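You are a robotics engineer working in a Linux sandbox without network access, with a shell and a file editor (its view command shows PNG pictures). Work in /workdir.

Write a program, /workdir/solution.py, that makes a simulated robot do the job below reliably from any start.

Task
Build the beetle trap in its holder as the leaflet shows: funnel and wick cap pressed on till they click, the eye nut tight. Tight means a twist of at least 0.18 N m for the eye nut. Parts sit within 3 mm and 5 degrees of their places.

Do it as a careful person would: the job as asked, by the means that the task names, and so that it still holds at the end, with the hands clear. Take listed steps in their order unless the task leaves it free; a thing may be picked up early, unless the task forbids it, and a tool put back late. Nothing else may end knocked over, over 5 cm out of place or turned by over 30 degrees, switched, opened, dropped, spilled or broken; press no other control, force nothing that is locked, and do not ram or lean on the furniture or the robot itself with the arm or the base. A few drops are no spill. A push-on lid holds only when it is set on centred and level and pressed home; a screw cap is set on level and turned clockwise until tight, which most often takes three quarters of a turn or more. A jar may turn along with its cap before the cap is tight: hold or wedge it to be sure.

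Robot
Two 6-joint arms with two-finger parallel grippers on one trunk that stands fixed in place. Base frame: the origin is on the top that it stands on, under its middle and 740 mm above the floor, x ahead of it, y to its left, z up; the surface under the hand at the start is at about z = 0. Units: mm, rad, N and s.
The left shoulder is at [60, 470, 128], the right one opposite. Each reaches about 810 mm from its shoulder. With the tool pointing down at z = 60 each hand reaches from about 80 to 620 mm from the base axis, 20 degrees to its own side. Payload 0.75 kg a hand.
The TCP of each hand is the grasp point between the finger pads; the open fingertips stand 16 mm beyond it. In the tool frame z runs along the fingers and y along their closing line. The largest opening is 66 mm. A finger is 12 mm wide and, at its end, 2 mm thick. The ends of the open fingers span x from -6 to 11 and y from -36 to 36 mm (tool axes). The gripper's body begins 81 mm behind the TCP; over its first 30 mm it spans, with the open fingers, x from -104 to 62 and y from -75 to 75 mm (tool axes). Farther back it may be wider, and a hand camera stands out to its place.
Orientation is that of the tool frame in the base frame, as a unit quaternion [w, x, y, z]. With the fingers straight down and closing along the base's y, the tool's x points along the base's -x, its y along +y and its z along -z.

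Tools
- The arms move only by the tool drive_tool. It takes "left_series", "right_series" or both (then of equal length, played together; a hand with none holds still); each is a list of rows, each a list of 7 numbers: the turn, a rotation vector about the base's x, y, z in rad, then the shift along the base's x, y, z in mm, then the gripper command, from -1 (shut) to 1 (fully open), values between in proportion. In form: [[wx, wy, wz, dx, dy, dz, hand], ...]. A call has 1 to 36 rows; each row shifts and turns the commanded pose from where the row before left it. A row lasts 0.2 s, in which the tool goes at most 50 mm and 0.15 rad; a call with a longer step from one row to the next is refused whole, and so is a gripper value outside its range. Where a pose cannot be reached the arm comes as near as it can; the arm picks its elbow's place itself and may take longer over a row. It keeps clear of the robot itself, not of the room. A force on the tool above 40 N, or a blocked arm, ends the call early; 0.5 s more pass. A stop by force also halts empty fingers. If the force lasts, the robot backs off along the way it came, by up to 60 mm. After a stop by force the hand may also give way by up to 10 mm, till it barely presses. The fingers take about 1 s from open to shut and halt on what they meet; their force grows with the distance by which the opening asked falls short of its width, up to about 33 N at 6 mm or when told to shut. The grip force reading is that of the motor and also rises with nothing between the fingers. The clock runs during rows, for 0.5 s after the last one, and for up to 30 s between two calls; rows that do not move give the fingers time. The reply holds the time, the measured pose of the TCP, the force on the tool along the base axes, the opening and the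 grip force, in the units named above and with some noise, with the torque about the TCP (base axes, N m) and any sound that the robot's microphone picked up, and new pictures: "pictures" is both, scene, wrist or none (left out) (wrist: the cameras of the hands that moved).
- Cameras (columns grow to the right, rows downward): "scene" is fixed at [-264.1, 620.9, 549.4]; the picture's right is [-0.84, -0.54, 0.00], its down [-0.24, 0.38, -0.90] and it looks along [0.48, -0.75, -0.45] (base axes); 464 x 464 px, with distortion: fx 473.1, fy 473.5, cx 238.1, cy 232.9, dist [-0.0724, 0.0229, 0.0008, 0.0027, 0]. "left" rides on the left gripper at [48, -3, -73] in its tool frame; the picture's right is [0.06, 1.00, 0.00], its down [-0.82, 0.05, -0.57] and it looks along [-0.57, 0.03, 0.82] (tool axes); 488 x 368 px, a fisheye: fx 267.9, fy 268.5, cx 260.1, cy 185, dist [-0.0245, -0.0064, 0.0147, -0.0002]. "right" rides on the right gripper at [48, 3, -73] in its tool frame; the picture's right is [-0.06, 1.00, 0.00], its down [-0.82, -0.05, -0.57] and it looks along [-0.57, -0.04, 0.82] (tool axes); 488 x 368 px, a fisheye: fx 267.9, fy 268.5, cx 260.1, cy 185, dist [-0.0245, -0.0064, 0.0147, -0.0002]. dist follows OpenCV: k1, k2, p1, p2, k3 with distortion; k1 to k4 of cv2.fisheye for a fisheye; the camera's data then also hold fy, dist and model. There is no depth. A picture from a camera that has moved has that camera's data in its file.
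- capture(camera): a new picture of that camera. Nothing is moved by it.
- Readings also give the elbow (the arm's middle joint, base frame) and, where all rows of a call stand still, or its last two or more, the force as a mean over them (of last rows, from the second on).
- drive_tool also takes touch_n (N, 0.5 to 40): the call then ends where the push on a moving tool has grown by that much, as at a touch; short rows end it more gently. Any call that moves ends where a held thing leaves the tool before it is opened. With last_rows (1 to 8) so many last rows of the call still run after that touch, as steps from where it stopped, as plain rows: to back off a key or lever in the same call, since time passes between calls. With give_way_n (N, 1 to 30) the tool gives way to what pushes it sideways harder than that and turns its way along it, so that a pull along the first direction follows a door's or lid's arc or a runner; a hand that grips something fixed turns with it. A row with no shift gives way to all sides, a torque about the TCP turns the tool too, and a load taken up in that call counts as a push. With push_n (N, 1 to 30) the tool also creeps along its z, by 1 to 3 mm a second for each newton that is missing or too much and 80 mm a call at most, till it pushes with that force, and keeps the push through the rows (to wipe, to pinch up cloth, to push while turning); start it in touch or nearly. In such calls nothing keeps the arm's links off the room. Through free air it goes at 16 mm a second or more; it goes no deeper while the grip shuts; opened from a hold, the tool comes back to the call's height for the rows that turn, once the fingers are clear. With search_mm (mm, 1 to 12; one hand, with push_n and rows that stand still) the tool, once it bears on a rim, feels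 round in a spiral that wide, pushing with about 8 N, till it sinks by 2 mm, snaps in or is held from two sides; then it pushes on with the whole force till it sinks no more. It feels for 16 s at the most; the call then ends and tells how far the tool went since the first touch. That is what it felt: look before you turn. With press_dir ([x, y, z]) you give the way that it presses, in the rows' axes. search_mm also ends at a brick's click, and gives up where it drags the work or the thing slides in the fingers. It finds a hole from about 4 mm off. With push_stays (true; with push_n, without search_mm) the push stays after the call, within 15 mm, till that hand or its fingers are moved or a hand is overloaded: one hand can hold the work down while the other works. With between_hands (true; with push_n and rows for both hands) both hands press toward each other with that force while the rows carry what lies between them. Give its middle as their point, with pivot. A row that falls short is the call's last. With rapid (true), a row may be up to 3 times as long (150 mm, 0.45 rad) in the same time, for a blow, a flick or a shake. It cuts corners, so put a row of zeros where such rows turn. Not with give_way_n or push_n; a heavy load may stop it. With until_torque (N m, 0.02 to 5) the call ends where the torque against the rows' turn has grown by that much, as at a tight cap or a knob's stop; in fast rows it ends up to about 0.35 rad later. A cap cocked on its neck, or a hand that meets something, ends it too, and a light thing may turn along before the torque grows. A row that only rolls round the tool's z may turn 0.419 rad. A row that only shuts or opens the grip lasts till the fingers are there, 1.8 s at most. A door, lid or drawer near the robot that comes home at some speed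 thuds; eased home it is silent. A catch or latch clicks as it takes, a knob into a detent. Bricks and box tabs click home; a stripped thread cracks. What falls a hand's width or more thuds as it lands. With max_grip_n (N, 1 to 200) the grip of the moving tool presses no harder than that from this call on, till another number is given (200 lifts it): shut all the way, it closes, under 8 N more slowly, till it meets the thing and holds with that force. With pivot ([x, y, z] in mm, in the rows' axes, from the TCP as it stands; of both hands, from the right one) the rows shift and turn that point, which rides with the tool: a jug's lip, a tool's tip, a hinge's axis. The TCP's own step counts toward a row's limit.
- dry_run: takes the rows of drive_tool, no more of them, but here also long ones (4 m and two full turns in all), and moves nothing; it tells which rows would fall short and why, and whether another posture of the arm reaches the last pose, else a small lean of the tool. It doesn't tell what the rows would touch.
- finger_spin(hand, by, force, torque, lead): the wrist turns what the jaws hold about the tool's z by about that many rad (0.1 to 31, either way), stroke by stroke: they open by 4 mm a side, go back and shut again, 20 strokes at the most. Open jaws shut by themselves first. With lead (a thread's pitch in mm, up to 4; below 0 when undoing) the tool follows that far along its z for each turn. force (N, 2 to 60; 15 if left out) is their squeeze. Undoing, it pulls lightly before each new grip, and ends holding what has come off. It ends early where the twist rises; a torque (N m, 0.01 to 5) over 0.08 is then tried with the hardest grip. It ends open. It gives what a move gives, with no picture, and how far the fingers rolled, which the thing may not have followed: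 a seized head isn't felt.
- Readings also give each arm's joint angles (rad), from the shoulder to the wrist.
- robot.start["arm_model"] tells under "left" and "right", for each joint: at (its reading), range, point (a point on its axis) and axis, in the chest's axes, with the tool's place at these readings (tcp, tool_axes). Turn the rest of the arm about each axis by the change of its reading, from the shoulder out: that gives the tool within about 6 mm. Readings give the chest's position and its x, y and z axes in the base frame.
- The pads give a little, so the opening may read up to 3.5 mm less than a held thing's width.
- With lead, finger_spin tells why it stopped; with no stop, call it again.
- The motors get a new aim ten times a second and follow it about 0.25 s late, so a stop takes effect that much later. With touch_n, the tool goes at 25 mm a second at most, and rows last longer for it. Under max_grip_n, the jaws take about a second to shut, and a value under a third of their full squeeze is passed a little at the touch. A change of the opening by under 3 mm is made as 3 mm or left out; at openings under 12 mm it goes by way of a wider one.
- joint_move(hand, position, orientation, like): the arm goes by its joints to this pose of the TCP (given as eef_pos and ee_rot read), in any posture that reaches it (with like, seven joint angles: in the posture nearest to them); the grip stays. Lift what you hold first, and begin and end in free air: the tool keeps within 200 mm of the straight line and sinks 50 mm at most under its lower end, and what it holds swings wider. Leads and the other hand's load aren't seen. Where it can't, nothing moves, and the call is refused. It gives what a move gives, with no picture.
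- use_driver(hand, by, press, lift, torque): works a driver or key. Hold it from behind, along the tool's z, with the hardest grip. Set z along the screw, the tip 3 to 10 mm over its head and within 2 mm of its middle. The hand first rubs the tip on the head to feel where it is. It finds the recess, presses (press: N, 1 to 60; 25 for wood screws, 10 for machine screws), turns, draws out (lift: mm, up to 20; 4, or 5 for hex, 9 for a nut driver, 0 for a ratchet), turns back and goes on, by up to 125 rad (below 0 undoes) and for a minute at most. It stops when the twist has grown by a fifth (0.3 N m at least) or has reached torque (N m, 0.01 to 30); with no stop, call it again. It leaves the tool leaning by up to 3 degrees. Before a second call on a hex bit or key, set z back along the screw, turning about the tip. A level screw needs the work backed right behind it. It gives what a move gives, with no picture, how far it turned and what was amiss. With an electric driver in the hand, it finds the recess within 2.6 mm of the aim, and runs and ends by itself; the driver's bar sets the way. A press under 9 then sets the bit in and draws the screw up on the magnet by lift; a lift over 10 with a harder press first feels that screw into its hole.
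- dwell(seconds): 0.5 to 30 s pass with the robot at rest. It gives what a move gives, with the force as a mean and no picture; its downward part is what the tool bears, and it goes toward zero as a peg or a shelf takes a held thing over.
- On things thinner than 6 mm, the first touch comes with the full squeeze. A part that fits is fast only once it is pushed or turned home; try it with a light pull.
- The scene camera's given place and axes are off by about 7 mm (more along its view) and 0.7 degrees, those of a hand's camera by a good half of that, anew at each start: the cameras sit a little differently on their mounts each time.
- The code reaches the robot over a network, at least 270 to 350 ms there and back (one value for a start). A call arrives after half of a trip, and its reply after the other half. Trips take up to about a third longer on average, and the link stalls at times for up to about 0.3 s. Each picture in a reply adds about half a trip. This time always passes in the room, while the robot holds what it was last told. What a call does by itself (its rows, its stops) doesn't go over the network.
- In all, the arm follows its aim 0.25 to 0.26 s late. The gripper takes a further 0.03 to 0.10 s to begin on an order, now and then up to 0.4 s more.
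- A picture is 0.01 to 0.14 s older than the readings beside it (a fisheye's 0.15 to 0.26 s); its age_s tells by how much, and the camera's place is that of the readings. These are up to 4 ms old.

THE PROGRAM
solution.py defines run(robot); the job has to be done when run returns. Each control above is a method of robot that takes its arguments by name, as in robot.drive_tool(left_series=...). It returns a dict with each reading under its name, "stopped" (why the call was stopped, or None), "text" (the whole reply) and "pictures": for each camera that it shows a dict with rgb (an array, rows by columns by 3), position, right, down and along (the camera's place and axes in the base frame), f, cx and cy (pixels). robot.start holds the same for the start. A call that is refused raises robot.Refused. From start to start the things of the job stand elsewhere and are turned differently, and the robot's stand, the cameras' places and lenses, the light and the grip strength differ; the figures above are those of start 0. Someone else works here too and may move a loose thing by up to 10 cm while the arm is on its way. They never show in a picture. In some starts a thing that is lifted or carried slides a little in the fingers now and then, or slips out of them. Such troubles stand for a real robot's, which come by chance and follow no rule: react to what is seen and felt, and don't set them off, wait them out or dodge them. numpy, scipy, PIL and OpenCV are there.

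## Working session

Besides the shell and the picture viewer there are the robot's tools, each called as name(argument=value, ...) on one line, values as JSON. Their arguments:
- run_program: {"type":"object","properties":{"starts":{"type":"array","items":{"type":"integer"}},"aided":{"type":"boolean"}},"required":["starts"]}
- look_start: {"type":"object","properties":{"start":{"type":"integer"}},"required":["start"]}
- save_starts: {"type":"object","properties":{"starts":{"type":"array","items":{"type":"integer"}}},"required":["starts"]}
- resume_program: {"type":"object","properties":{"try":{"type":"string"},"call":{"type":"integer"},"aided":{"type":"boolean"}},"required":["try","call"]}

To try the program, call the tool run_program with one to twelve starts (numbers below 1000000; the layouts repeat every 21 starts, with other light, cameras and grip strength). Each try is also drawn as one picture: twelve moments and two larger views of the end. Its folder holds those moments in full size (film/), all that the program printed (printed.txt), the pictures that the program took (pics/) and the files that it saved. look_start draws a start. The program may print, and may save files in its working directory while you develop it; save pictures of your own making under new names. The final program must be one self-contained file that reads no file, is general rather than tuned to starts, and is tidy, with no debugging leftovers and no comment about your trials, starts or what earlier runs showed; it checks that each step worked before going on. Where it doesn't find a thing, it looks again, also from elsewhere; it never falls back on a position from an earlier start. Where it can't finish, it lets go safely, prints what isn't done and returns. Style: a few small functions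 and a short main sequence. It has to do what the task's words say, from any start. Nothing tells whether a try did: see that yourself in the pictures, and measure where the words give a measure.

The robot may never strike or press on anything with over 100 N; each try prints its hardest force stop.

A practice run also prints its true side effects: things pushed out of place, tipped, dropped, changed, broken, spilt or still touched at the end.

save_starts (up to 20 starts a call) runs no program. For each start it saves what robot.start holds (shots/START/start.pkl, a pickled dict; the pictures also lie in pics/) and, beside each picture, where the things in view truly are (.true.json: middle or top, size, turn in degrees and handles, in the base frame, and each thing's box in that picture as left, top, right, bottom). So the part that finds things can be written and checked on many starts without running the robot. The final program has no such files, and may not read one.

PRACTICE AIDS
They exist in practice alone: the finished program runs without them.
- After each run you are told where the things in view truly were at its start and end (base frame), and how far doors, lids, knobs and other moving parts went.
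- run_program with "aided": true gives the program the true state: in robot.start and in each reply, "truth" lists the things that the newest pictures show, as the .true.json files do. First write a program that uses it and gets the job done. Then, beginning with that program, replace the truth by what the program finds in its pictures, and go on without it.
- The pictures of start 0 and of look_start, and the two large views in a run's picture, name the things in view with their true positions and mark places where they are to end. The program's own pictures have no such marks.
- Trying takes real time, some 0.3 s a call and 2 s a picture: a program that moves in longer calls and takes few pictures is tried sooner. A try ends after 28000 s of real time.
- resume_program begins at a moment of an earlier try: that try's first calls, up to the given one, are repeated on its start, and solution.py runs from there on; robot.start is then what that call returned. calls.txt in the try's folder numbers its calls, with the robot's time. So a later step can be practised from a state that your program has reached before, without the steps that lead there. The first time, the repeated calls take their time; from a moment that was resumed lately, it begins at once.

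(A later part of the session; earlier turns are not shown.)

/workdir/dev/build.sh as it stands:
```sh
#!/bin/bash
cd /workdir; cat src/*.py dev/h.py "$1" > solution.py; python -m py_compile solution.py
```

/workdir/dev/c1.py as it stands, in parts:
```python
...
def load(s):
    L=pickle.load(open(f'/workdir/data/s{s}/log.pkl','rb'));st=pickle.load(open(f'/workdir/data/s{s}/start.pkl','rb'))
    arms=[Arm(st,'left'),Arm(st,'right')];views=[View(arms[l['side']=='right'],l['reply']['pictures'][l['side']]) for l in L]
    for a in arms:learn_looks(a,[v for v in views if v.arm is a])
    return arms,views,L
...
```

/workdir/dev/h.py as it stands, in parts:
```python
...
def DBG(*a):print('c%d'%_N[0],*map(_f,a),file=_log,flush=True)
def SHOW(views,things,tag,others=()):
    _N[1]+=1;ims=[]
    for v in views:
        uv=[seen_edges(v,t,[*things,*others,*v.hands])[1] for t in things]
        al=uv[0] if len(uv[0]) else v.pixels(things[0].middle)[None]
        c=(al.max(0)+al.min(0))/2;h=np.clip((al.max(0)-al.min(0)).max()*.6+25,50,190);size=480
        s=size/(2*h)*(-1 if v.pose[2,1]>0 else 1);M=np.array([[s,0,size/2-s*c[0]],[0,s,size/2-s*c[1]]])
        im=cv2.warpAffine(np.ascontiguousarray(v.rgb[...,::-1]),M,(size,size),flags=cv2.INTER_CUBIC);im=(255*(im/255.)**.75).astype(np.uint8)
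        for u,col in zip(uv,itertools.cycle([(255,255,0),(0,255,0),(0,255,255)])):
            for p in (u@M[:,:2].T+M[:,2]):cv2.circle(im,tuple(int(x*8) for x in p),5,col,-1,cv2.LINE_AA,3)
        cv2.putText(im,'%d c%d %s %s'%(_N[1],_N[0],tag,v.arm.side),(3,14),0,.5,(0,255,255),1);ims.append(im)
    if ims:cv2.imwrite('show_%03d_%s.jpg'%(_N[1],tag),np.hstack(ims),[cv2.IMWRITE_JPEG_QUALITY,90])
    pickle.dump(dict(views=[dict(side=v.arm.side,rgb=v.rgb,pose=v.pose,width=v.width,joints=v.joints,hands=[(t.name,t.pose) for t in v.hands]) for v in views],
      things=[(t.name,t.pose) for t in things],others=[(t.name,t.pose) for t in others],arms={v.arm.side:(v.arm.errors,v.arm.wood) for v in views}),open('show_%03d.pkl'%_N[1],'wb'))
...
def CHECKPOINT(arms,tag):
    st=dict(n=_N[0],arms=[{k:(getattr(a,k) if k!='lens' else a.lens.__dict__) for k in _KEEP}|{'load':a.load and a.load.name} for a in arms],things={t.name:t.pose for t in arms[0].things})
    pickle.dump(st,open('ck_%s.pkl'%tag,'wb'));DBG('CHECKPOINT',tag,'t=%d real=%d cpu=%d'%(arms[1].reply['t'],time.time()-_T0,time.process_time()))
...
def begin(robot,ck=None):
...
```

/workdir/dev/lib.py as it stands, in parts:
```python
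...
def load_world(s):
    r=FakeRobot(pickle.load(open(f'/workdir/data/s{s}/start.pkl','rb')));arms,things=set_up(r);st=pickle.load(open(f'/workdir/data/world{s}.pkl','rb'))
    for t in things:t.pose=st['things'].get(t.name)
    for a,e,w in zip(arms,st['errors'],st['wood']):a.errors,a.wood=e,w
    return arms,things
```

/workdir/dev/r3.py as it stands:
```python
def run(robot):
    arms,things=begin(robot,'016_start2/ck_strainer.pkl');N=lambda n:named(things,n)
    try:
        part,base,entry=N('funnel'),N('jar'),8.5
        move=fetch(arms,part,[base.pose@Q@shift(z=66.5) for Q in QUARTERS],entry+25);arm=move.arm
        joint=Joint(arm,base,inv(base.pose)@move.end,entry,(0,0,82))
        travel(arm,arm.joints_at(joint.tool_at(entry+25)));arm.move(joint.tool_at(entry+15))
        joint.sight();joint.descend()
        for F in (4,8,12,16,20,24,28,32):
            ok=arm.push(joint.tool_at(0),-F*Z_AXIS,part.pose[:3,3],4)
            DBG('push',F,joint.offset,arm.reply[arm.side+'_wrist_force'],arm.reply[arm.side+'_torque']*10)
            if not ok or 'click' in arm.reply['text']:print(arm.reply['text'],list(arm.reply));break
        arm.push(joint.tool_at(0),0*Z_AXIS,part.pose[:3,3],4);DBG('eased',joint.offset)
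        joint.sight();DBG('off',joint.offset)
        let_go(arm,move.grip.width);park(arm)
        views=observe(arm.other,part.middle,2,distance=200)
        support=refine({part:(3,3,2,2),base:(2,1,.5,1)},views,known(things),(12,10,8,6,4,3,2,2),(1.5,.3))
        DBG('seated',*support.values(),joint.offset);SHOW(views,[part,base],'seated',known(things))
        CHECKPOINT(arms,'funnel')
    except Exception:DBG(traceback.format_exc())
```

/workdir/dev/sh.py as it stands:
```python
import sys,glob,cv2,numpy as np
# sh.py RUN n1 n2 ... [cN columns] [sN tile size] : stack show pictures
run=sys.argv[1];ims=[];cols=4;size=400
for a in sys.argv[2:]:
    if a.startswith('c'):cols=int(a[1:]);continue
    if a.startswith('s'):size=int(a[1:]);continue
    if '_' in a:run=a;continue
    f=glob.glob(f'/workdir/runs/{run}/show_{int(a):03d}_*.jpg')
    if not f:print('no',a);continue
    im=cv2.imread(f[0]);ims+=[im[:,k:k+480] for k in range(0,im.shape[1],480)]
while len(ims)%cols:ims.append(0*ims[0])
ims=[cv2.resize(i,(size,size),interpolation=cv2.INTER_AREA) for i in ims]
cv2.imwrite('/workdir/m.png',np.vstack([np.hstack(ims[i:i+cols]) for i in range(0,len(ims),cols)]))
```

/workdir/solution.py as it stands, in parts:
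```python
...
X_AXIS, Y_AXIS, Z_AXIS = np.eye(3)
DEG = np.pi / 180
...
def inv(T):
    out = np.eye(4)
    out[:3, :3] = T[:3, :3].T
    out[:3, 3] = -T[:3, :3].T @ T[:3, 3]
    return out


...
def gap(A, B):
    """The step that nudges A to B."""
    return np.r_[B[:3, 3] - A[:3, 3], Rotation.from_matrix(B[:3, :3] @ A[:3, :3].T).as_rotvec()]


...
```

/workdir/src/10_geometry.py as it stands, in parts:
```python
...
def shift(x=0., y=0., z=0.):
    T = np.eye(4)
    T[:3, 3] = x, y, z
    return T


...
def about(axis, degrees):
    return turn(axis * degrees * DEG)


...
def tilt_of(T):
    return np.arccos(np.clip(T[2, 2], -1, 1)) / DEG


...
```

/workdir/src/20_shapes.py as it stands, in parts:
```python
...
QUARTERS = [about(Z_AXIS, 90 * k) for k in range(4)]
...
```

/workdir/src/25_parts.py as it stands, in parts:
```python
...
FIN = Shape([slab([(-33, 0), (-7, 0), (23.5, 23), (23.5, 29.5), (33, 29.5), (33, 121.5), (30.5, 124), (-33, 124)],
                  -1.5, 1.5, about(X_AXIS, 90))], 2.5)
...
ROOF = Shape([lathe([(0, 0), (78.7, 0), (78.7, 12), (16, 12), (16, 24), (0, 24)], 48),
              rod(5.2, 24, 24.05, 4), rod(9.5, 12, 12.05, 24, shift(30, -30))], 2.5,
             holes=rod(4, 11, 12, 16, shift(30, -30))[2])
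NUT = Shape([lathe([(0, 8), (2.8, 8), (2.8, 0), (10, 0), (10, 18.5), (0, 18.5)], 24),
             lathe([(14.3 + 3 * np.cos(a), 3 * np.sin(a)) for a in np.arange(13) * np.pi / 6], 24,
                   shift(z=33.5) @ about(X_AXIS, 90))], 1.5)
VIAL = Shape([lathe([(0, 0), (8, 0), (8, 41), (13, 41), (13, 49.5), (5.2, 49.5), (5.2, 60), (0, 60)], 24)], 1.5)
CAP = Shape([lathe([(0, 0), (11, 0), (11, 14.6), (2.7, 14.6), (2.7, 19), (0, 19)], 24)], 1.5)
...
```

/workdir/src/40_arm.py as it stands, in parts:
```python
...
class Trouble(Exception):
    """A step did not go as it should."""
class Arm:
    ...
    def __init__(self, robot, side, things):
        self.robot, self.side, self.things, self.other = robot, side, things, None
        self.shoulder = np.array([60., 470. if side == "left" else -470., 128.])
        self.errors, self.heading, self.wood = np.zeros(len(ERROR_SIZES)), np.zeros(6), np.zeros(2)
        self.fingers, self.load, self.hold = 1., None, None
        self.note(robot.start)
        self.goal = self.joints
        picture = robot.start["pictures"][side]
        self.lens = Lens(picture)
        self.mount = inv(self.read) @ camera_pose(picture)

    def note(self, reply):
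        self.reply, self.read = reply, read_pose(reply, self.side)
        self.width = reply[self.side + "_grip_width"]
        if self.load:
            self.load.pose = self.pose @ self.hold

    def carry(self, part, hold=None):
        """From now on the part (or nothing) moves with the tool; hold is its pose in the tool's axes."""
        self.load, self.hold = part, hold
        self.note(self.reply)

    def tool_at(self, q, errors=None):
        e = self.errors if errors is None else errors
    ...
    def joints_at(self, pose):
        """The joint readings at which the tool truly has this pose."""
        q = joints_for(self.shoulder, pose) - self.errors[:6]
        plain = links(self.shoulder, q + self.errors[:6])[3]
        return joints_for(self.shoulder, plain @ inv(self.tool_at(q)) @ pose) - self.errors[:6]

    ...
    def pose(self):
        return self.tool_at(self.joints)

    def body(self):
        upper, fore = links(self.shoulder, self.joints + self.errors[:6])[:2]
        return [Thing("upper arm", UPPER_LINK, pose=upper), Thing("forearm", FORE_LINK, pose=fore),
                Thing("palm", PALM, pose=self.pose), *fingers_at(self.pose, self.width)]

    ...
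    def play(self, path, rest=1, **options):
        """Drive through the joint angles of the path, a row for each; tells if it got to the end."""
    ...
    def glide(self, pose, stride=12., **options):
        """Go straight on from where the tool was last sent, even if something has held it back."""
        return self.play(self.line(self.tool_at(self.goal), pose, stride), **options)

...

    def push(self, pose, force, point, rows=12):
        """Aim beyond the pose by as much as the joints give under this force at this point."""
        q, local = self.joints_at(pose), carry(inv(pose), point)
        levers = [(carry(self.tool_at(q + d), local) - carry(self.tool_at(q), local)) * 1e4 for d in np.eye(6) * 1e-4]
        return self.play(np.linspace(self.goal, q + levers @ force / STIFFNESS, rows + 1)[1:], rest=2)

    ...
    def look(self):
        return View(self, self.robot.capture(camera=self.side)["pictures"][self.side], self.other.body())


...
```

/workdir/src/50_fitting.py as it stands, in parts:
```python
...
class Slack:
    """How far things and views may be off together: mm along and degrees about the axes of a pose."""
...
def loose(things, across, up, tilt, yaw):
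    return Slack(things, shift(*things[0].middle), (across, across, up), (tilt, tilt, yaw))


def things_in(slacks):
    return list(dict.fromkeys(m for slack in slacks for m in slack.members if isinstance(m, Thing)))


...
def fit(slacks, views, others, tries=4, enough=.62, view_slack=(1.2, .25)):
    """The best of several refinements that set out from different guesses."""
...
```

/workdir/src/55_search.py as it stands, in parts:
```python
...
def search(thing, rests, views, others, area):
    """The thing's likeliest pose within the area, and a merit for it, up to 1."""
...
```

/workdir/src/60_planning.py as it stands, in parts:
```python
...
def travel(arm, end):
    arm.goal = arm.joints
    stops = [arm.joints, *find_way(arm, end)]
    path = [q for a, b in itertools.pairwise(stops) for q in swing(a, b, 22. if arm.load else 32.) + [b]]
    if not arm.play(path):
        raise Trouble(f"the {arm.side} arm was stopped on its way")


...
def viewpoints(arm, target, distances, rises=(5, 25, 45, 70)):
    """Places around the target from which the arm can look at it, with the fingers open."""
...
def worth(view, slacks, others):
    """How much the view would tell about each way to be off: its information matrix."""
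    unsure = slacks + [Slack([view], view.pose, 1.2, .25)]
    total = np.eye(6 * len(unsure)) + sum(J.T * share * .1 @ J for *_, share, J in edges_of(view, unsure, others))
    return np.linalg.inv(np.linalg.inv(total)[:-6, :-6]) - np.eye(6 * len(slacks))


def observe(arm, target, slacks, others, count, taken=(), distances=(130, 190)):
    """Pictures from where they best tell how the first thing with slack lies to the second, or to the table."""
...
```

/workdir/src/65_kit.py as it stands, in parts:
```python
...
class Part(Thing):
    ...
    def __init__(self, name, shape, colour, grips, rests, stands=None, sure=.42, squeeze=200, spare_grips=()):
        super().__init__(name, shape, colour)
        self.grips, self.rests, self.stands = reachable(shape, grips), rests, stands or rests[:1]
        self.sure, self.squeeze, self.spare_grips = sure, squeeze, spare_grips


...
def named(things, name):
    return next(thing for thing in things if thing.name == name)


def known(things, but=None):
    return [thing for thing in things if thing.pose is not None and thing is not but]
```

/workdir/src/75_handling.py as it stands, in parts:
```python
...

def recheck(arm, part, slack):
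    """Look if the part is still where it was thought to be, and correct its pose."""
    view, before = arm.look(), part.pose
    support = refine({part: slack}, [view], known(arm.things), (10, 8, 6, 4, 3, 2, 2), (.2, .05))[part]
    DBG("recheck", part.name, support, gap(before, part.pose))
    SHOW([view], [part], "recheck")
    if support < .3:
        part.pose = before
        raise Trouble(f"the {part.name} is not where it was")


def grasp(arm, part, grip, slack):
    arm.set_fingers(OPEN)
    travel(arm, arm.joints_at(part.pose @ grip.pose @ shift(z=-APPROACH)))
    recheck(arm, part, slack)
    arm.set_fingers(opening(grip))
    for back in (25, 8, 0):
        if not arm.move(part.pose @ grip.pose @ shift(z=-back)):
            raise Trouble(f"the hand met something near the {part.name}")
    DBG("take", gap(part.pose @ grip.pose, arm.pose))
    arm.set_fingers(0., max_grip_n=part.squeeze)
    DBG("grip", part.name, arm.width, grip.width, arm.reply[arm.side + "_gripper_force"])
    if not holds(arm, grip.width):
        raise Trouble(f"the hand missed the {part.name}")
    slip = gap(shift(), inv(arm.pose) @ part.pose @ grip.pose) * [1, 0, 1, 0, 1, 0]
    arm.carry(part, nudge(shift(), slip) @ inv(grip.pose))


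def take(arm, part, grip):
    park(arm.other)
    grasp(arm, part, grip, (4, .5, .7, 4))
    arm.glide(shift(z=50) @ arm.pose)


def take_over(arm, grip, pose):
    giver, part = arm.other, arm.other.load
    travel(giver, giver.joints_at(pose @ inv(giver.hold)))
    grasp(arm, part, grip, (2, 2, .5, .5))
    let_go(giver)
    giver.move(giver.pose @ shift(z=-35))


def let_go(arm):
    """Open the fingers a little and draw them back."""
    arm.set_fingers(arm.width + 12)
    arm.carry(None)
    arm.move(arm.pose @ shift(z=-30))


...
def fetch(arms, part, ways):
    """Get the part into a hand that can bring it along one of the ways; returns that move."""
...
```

```bash
cd /workdir && cat > src/80_joining.py <<'E'


# ---------------------------------------------------------------- joining parts

class Joint:
    """A part and its seats on the base. Offsets are poses of the part in its seat's axes.

    entry: the height at which the two first meet; mouth: where that is on the base; clicks: it has a catch.
    """
    MISSES = [(0, 0, 0), (0, 0, 0), (1, 1, 2), (-1, -1, -2), (1, -1, -3), (-1, 1, 3)]

    def __init__(self, part, base, seats, entry, mouth, clicks=False):
        self.part, self.base, self.seats, self.entry, self.mouth, self.clicks = part, base, seats, entry, mouth, clicks
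        self.arm, self.seat = None, seats[0]

    @property
    def way(self):
        return [shift(z=self.entry + 13), shift(z=self.entry / 2), shift()]

    @property
    def offset(self):
        return inv(self.base.pose @ self.seat) @ self.part.pose

    def tool_at(self, offset):
        return self.base.pose @ self.seat @ offset @ inv(self.arm.hold)

    def sits(self, within=2.5):
        lean = np.linalg.norm(gap(shift(), self.offset)[3:5 if self.part.round else 6]) / DEG
        return np.linalg.norm(carry(self.offset, self.part.shape.middle) - self.part.shape.middle) < within and lean < 4

    def measure(self, slacks, own, count):
        """Fit part and base to the own hand's picture and to some from the other hand."""
        arm, others = self.arm, known(self.arm.things) + self.arm.body()
        before = self.offset
        views = [own, *observe(arm.other, carry(self.base.pose @ self.seat, self.mouth), slacks, others, count, [own])]
        support = fit(slacks, views, others)
        DBG("measure", self.part.name, *support.values(), gap(before, self.offset), "now", gap(shift(), self.offset))
        SHOW(views, [self.part, self.base], "measure", others)
        return min(support.values()) > .3

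    def sight(self, count):
        """Measure how the held part lies to the base."""
        arm, part, own = self.arm, self.part, self.arm.look()
        slacks = [Slack([part], arm.pose, (3, .5, 3), (.5, 3, 2 if part.round else .5)),
                  loose([self.base], 1.5, 1, .7, 1), Slack([part, own], arm.pose, 2, .5)]
        if not self.measure(slacks, own, count):
            raise Trouble(f"the {part.name} does not show as it should in the hand")
        arm.carry(part, inv(arm.pose) @ part.pose)

    def check(self):
        """Measure if the part that was let go sits as it should."""
        slacks = [loose([self.part], 2, 2, 1.5, 2), loose([self.base, self.part], 1.5, 1, .7, 1)]
        return self.measure(slacks, self.arm.look(), 1) and self.sits()

    def follow(self, offsets, stride=3.):
        """Go through these offsets, as long as nothing holds the part up."""
        for offset in offsets:
            self.arm.move(self.tool_at(offset), stride)
            DBG("follow", offset[:3, 3], gap(offset, self.offset))
            if self.offset[2, 3] > offset[2, 3] + 4.5:
                return False
        return True

    def lower(self, x, y, yaw):
        miss = shift(x, y) @ about(Z_AXIS, yaw)
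        heights = [self.entry + 9, self.entry + 6, self.entry + 3, max(self.entry - 7, 2)]
        return (self.follow([shift(z=height) @ miss for height in heights])
                and (self.entry < 15 or self.follow([shift(z=5)], 6.)))

    def press(self):
        """Press the part home, if need be till it clicks; tells if it got there."""
        arm, down = self.arm, -self.base.pose[:3, 2]
        for force in (10, 21, 28, 34) if self.clicks else (4,):
            free = arm.push(self.tool_at(shift()), force * down, self.part.pose[:3, 3])
            height = self.offset[2, 3]
            DBG("press", force, gap(shift(), self.offset), arm.reply[arm.side + "_wrist_force"])
            if arm.clicked or not free or height > 5:
                break
        arm.glide(self.tool_at(shift(z=max(height, 0))), 2.)
        return arm.clicked if self.clicks else height < 2

    def back_off(self):
        for offset in self.way[-2::-1]:
            if offset[2, 3] > self.offset[2, 3]:
                self.arm.move(self.tool_at(offset), 8.)

    def bring(self, arms):
        ways = [[self.base.pose @ seat @ offset for offset in self.way] for seat in self.seats]
        move = fetch(arms, self.part, ways)
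        self.arm, self.seat = move.arm, inv(self.base.pose) @ move.way[-1]
        travel(self.arm, self.arm.joints_at(self.tool_at(shift(z=10) @ self.way[0])))

    def make(self, arms):
        self.bring(arms)
        self.arm.clicked = False
        for miss in self.MISSES:
            self.arm.move(self.tool_at(self.way[0]), 6.)
            self.sight(2)
            if self.lower(*miss) and self.press():
                break
            self.sight(1)
            if self.sits(2) and not self.clicks:
                break
            self.back_off()
        else:
            raise Trouble(f"the {self.part.name} does not go in")
        let_go(self.arm)
        self.arm.move(self.arm.pose @ shift(z=-35))
        if not self.check():
            raise Trouble(f"the {self.part.name} does not sit as it should")


class FinJoint(Joint):
    """A fin goes into the post's groove with its lower corner first, and then down into the rim's fork."""

    @staticmethod
    def tipped(x, y, z):
        return shift(x - 33, y, z) @ about(Y_AXIS, 2.5) @ shift(33)

    @property
    def way(self):
        return [self.tipped(15, 0, 40), shift(1, 0, 25), shift()]

    def lower(self, x, y, yaw):
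        self.follow([self.tipped(out, y, 38) for out in (11.5, 9.5, 7.5)])
        zigzag = [(5, 0, 37), (4, 1.2, 35), (3, -1.2, 33), (2, 1.8, 31), (1.5, -1.8, 29), (1.5, 0, 27)]
        self.arm.play([self.arm.joints_at(self.tool_at(self.tipped(*step))) for step in np.repeat(zigzag, 2, 0)])
        swung = shift(-33) @ about(Z_AXIS, yaw) @ shift(33)
        return self.follow([shift(.5, 0, 18) @ swung, shift(z=13) @ swung, shift(z=9.5) @ swung, shift(z=1) @ swung])
E
python - <<'E'
p='/workdir/src/40_arm.py';s=open(p).read()
s=s.replace("self.fingers, self.load, self.hold = 1., None, None","self.fingers, self.load, self.hold, self.clicked = 1., None, None, False")
s=s.replace('''        self.width = reply[self.side + "_grip_width"]
''','''        self.width = reply[self.side + "_grip_width"]
        self.clicked |= bool(re.search("heard:.*(snap|click)", reply["text"]))
''')
s=s.replace('''        self.load, self.hold = part, hold
        self.note(self.reply)
''','''        self.load, self.hold = part, hold
        if part:
            part.pose = self.pose @ hold
''')
s=s.replace("def push(self, pose, force, point, rows=12):","def push(self, pose, force, point):").replace("rows + 1)[1:], rest=2)","7)[1:], rest=3)")
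open(p,'w').write(s)

p='/workdir/src/65_kit.py';s=open(p).read()
s=s.replace("self.sure, self.squeeze, self.spare_grips = sure, squeeze, spare_grips","self.sure, self.squeeze, self.spare_grips = sure, squeeze, spare_grips\n        self.round = shape in (VIAL, CAP, NUT, ROOF)")
open(p,'w').write(s)

p='/workdir/src/75_handling.py';s=open(p).read()
a=s.index('def recheck(');b=s.index('def grasp(')
s=s[:a]+'''def recheck(arm, part):
    """Look if the part is still where it was thought to be, and correct its pose."""
    view, before, rack = arm.look(), part.pose, named(arm.things, "rack")
    if part is arm.other.load:
        slacks = [Slack([part], arm.other.pose, (1.5, .3, 1.5), .5), loose([part], 2, 2, .5, .5)]
    elif part.shape is FIN and tilt_of(part.pose) < 10:
        racked = [thing for thing in known(arm.things, part) if thing.shape is FIN and thing.pose[2, 3] < 20]
        slacks = [loose([part], .7, .3, .3, .3), loose([part, rack, *racked], 3, 1, .4, 1.5)]
    else:
        slacks = [loose([part], 4, .7, .7, 6)]
    support = fit(slacks, [view], known(arm.things), view_slack=(.2, .05))[part]
    DBG("recheck", part.name, support, gap(before, part.pose))
    SHOW([view], things_in(slacks), "recheck", known(arm.things))
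    if support < .3:
        part.pose = before
        raise Trouble(f"the {part.name} is not where it was")


'''+s[b:]
s=s.replace("def grasp(arm, part, grip, slack):","def grasp(arm, part, grip):").replace("recheck(arm, part, slack)","recheck(arm, part)").replace("grasp(arm, part, grip, (4, .5, .7, 4))","grasp(arm, part, grip)").replace("grasp(arm, part, grip, (2, 2, .5, .5))","grasp(arm, part, grip)")
open(p,'w').write(s)

p='/workdir/dev/h.py';s=open(p).read()
s=s.replace("    for v in views:\n        uv=[","    for v in views:\n        home=v.pose;v.pose=getattr(v,'fitted',home)\n        uv=[").replace("ims.append(im)\n","ims.append(im);v.pose=home\n")
s=s.replace("width=v.width,","").replace("c=(al.max(0)+al.min(0))/2;h=np.clip((al.max(0)-al.min(0)).max()*.6+25,50,190)","c=(al.max(0)+al.min(0))/2;h=np.clip((al.max(0)-al.min(0)).max()*.6+25,70,190)")
open(p,'w').write(s)
E
cat > dev/r6.py <<'E'
def run(robot):
    arms,things=begin(robot,'021_start2/ck_fin4.pkl');N=lambda n:named(things,n)
    try:
        base=N('funnel')
        for k,Q in zip((3,2,1),QUARTERS[1:]):
            FinJoint(N(f'fin {k}'),base,[Q@shift(38,0,42.5)],0,(-10,0,60)).make(arms)
            CHECKPOINT(arms,f'fin{k}')
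        j=Joint(N('roof'),base,[about(Z_AXIS,-90)@shift(z=156)],33,(0,0,35));j.make(arms);CHECKPOINT(arms,'roof')
    except Exception:DBG(traceback.format_exc())
E
dev/build.sh dev/r6.py; OMP_NUM_THREADS=1 python - <<'E'
exec(open('/workdir/dev/lib.py').read())
arms,things=load_world(2);st=pickle.load(open('/workdir/runs/021_start2/ck_fin4.pkl','rb'))
for t in things:t.pose=st['things'][t.name]
N=lambda n:named(things,n);part=N('fin 3');base=N('funnel');part.pose=base.pose@QUARTERS[1]@shift(53,0,80)
sl=[loose([part],2,2,1.5,2),loose([base,part],1.5,1,.7,1)]
t0=time.time();V=list(viewpoints(arms[1],part.middle,(130,190)));print(len(V),time.time()-t0)
t0=time.time();W=[worth(v,sl,known(things)) for v in V];print(time.time()-t0)
E
```

```text
46 0.5149407386779785
0.5093188285827637
```

resume_program(try="021_start2", call=185)

```text
start 2: the program ran to its end; ended at 1152 s after 220 calls; force stops 0; side effects: bt roof is still touched; picture: runs/022_start2/film.png
truly, at the start (base frame, mm): catch jar middle [174.0, -129.0, 38.0], turned 69.0 degrees; drain strainer middle [359.0, 244.0, 29.0], turned -9.0 degrees; trap fin middle [331.0, 122.0, 70.0], turned 2.0 degrees; trap fin middle [332.0, 77.0, 70.0], turned 2.0 degrees; trap fin middle [334.0, 32.0, 70.0], turned 2.0 degrees; trap fin middle [335.0, -13.0, 70.0], turned 2.0 degrees; trap roof middle [304.0, -524.0, 12.0], turned -41.0 degrees; lure vial middle [105.0, -19.0, 30.0], turned -98.0 degrees; trap funnel middle [290.0, -310.0, 99.0], turned -90.0 degrees; eye nut middle [467.0, -287.0, 8.0], turned 43.0 degrees; wick cap middle [163.0, -321.0, 10.0], turned 110.0 degrees
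truly, at the end (base frame, mm): catch jar middle [289.0, -141.0, 46.0], turned -90.0 degrees; drain strainer middle [290.0, -141.0, 41.0], turned -180.0 degrees; trap fin middle [329.0, -140.0, 179.0], turned 0.0 degrees; trap fin middle [289.0, -101.0, 179.0], turned 90.0 degrees; trap fin middle [249.0, -140.0, 179.0], turned -180.0 degrees; trap fin middle [290.0, -181.0, 179.0], turned -90.0 degrees; trap roof middle [290.0, -141.0, 288.0], turned -90.0 degrees; lure vial middle [105.0, -19.0, 30.0], turned -98.0 degrees; trap funnel middle [289.0, -141.0, 174.0], turned 90.0 degrees; wick cap middle [163.0, -321.0, 10.0], turned 110.0 degrees; fin rack middle [309.0, 54.0, 22.0], turned -88.0 degrees; trap leaflet middle [563.0, -16.0, 133.0], turned -80.0 degrees
```

```bash
cd /workdir && cut -c1-200 runs/022_start2/dbg.txt
```

```text
c185 moves fin 3 ('left', 25)
c189 recheck fin 3 0.83 [-0.6 0.4 0.1 0.0 0.2 -0.2]
c193 take [-0.7 0.4 0.1 0.0 0.3 -0.2]
c194 grip fin 3 1.80 3.00 32.80
c203 measure fin 3 0.75 0.67 [0.5 0.5 1.0 -0.0 -0.1 0.2] now [14.6 2.2 33.1 0.2 1.7 0.3]
c204 follow [11.5 0.0 36.6] [-2.6 0.1 4.8 -0.3 1.0 -0.2]
c206 follow [0.5 0.0 18.0] [-0.8 -1.3 -1.3 -0.1 0.4 -0.4]
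c207 follow [0.0 0.0 13.0] [0.0 -0.3 0.4 0.1 -0.1 0.1]
c208 follow [0.0 0.0 9.5] [1.7 0.2 -6.2 0.3 -0.8 0.3]
c209 follow [0.0 0.0 1.0] [0.2 0.4 0.5 0.0 -0.1 0.1]
c210 press 4 [0.0 0.4 -0.6 -0.3 0.1 0.1] [6.0 -9.3 11.1]
c217 measure fin 3 0.68 0.68 [0.6 0.7 -2.1 0.6 -0.1 0.7] now [-0.3 1.1 0.8 0.3 0.4 0.7]
c217 CHECKPOINT fin3 t=645 real=226 cpu=9
c217 moves fin 2 ('right', 15)
c223 recheck fin 2 0.81 [-1.3 1.0 -0.3 0.5 -0.0 -0.3]
c227 take [-0.9 0.2 1.3 0.3 0.0 0.0]
c228 grip fin 2 1.80 3.00 32.90
c238 measure fin 2 0.65 0.60 [1.0 0.2 1.6 0.3 0.2 0.5] now [16.1 1.8 37.6 0.9 2.5 0.3]
c239 follow [11.5 0.0 36.6] [2.0 0.1 -0.8 0.1 0.0 0.4]
c240 follow [9.5 0.0 36.6] [1.2 -0.9 1.6 -0.3 0.1 -0.0]
c241 follow [7.5 0.0 36.6] [-0.4 -0.3 0.5 -0.1 -0.1 -0.1]
c243 follow [0.5 0.0 18.0] [-0.6 -0.5 -0.9 -0.0 0.4 -0.0]
c244 follow [0.0 0.0 13.0] [0.1 -0.3 1.1 0.1 0.2 -0.1]
c245 follow [0.0 0.0 9.5] [-0.0 -0.0 -0.4 -0.1 -0.0 -0.0]
c246 follow [0.0 0.0 1.0] [1.0 -0.3 -0.6 -0.2 -0.3 -0.1]
c247 press 4 [1.1 -0.3 0.1 -0.2 -0.3 0.1] [1.0 3.2 11.6]
c254 measure fin 2 0.74 0.60 [0.6 -4.3 -0.5 -1.9 0.0 -0.6] now [0.5 -4.7 -0.3 -2.2 0.0 -0.6]
c254 CHECKPOINT fin2 t=752 real=341 cpu=17
c254 moves fin 1 ('right', 5)
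c259 recheck fin 1 0.71 [0.2 1.8 -0.8 0.2 0.3 -0.3]
c263 take [-0.2 0.3 4.3 0.4 -0.0 -0.1]
c264 grip fin 1 1.80 3.00 33.20
c274 measure fin 1 0.69 0.59 [1.2 0.3 3.0 0.1 -0.2 0.4] now [16.5 0.3 41.7 0.3 2.0 0.5]
c275 follow [11.5 0.0 36.6] [-0.6 -0.6 1.1 -0.1 0.4 0.7]
c276 follow [9.5 0.0 36.6] [-0.2 0.5 -0.4 0.1 0.1 -0.1]
c277 follow [7.5 0.0 36.6] [0.3 -0.3 -0.2 0.0 -0.1 -0.1]
c279 follow [0.5 0.0 18.0] [-0.1 -0.0 1.6 -0.3 0.2 0.2]
c280 follow [0.0 0.0 13.0] [0.6 -0.0 1.4 0.0 -0.1 0.1]
c281 follow [0.0 0.0 9.5] [0.0 0.3 -0.1 0.0 -0.1 0.1]
c282 follow [0.0 0.0 1.0] [-0.1 0.2 -0.4 0.1 -0.0 -0.2]
c283 press 4 [0.6 1.1 0.4 0.4 0.2 -0.3] [5.0 3.4 19.5]
c290 measure fin 1 0.83 0.61 [0.6 1.5 -1.3 0.6 -0.5 0.2] now [0.8 2.2 -0.6 1.0 -0.3 -0.1]
c290 CHECKPOINT fin1 t=858 real=451 cpu=26
c290 moves roof ('right', 0)
c295 recheck roof 0.86 [0.3 0.9 0.5 -0.1 0.1 0.0]
c299 take [0.0 0.2 -0.5 -0.1 -0.0 -0.4]
c300 grip roof 30.80 32.00 33.20
c309 measure roof 0.76 0.51 [0.2 -0.5 1.0 0.0 0.1 0.4] now [-0.3 0.8 45.2 -0.3 -0.6 0.5]
c310 follow [0.0 0.0 42.0] [-0.3 -0.1 -0.9 -0.1 -0.0 0.2]
c311 follow [0.0 0.0 39.0] [0.5 -0.3 -0.2 0.1 0.3 -0.1]
c312 follow [0.0 0.0 36.0] [0.5 -0.5 0.8 0.1 0.2 -0.1]
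c313 follow [0.0 0.0 26.0] [-0.2 -0.1 -0.6 -0.2 -0.2 -0.1]
c314 follow [0.0 0.0 5.0] [0.5 -0.2 0.5 0.2 0.0 -0.2]
c315 press 4 [0.9 -0.3 5.8 0.6 0.8 -0.2] [5.0 8.0 15.4]
c320 measure roof 0.64 0.41 [-2.9 2.4 0.7 -0.8 -0.3 -0.2] now [-1.3 1.5 12.7 -0.2 0.4 -0.4]
c328 measure roof 0.75 0.46 [4.2 -3.1 -0.6 0.5 0.1 -0.4] now [3.6 -4.0 42.9 0.3 -0.4 -0.2]
c329 follow [0.0 0.0 42.0] [-0.1 -0.4 2.1 0.2 0.2 -0.3]
c330 follow [0.0 0.0 39.0] [0.1 -0.3 -1.3 -0.1 -0.3 0.1]
c331 follow [0.0 0.0 36.0] [-0.3 -0.1 -1.0 -0.3 -0.0 0.2]
c332 follow [0.0 0.0 26.0] [0.1 0.3 0.9 0.1 0.2 0.2]
c333 follow [0.0 0.0 5.0] [2.3 -1.5 12.9 1.2 1.8 0.0]
c336 measure roof 0.71 0.51 [-2.9 2.4 -0.1 -0.3 -0.1 0.8] now [-0.6 1.0 17.8 0.9 1.7 0.9]
c343 measure roof 0.79 0.48 [2.5 -2.4 0.1 0.7 -0.1 0.8] now [0.5 -3.0 44.5 0.3 -0.7 0.6]
c344 follow [1.0 1.0 42.0] [0.1 -0.6 -0.3 0.4 -0.1 -0.1]
c345 follow [1.0 1.0 39.0] [0.7 0.1 0.5 0.1 0.1 -0.1]
c346 follow [1.0 1.0 36.0] [0.2 0.5 2.7 -0.2 0.4 0.0]
c347 follow [1.0 1.0 26.0] [-0.0 -0.3 -3.1 -0.5 -0.1 0.2]
c348 follow [0.0 0.0 5.0] [1.5 -0.4 12.8 1.6 1.2 -0.2]
c351 measure roof 0.73 0.50 [-2.9 0.7 -0.2 0.0 0.3 -0.3] now [-1.3 0.3 17.5 1.6 1.5 -0.5]
c358 measure roof 0.79 0.47 [2.2 -0.5 1.7 0.2 -0.2 1.0] now [0.8 -0.1 46.2 -0.0 -0.5 1.1]
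c359 follow [-1.0 -1.0 42.0] [2.0 0.9 -0.4 0.3 0.0 0.6]
c360 follow [-1.0 -1.0 39.0] [0.6 0.2 1.4 -0.1 0.3 -0.0]
c361 follow [-1.0 -1.0 36.0] [0.4 -0.2 1.2 -0.2 0.0 -0.5]
c362 follow [-1.0 -1.0 26.0] [-0.6 0.7 -3.4 0.1 -0.4 -0.2]
c363 follow [0.0 0.0 5.0] [0.4 -1.5 14.0 1.1 1.5 0.1]
c366 measure roof 0.72 0.56 [-3.3 1.9 -1.8 -0.5 -0.9 -0.2] now [-2.9 0.5 17.2 0.6 0.6 -0.1]
c373 measure roof 0.70 0.53 [1.4 -0.8 0.9 0.0 0.9 -0.8] now [1.0 -1.1 44.6 -0.5 0.5 -0.8]
c374 follow [1.0 -1.0 42.0] [0.4 0.4 0.2 0.0 0.2 0.5]
c375 follow [1.0 -1.0 39.0] [0.1 0.0 2.8 0.1 0.1 -0.0]
c376 follow [1.0 -1.0 36.0] [0.0 -0.1 -3.0 -0.2 -0.2 -0.2]
c377 follow [1.0 -1.0 26.0] [-0.0 -0.1 -0.2 -0.2 -0.2 -0.2]
c378 follow [0.0 0.0 5.0] [0.7 0.2 1.2 0.3 0.2 -0.3]
c379 press 4 [0.6 -0.3 6.4 0.8 0.8 -0.1] [4.9 7.6 15.9]
c384 measure roof 0.66 0.45 [-2.6 2.2 0.4 0.1 -0.4 -0.1] now [-1.5 1.8 12.9 1.0 0.5 -0.2]
c393 measure roof 0.74 0.48 [2.3 -2.3 -1.8 0.5 0.6 0.4] now [2.3 -2.8 44.6 0.2 0.7 0.4]
c394 follow [-1.0 1.0 42.0] [-0.0 1.3 -1.5 0.1 -0.0 -0.2]
c395 follow [-1.0 1.0 39.0] [0.5 0.9 0.0 -0.0 -0.2 -0.0]
c396 follow [-1.0 1.0 36.0] [-0.0 -0.6 -0.8 -0.1 -0.2 0.1]
c397 follow [-1.0 1.0 26.0] [-0.0 -0.3 -0.6 0.2 0.1 0.1]
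c398 follow [0.0 0.0 5.0] [-0.7 -0.3 0.3 -0.2 -0.2 0.4]
c399 press 4 [-0.1 -0.5 4.8 0.4 0.6 0.2] [6.3 10.0 14.8]
c403 measure roof 0.76 0.51 [-0.3 0.3 0.4 -0.1 -0.6 -0.3] now [0.4 -0.4 13.7 0.5 0.2 -0.1]
c405 Traceback (most recent call last):
  File "solution.py", line 1551, in run
    j=Joint(N('roof'),base,[about(Z_AXIS,-90)@shift(z=156)],33,(0,0,35));j.make(arms);CHECKPOINT(arms,'roof')
                                                                         ~~~~~~^^^^^^
  File "solution.py", line 1445, in make
    raise Trouble(f"the {self.part.name} does not go in")
<run_path>.Trouble: the roof does not go in
```

```bash
cd /workdir && ls runs/022_start2/*.jpg | xargs -n1 basename | tr '\n' ' '; python dev/sh.py 022_start2 6 11 12 14 c3 s480
```

```text
show_001_recheck.jpg show_002_measure.jpg show_003_measure.jpg show_004_recheck.jpg show_005_measure.jpg show_006_measure.jpg show_007_recheck.jpg show_008_measure.jpg show_009_measure.jpg show_010_recheck.jpg show_011_measure.jpg show_012_measure.jpg show_013_measure.jpg show_014_measure.jpg show_015_measure.jpg show_016_measure.jpg show_017_measure.jpg show_018_measure.jpg show_019_measure.jpg show_020_measure.jpg show_021_measure.jpg show_022_measure.jpg 
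```

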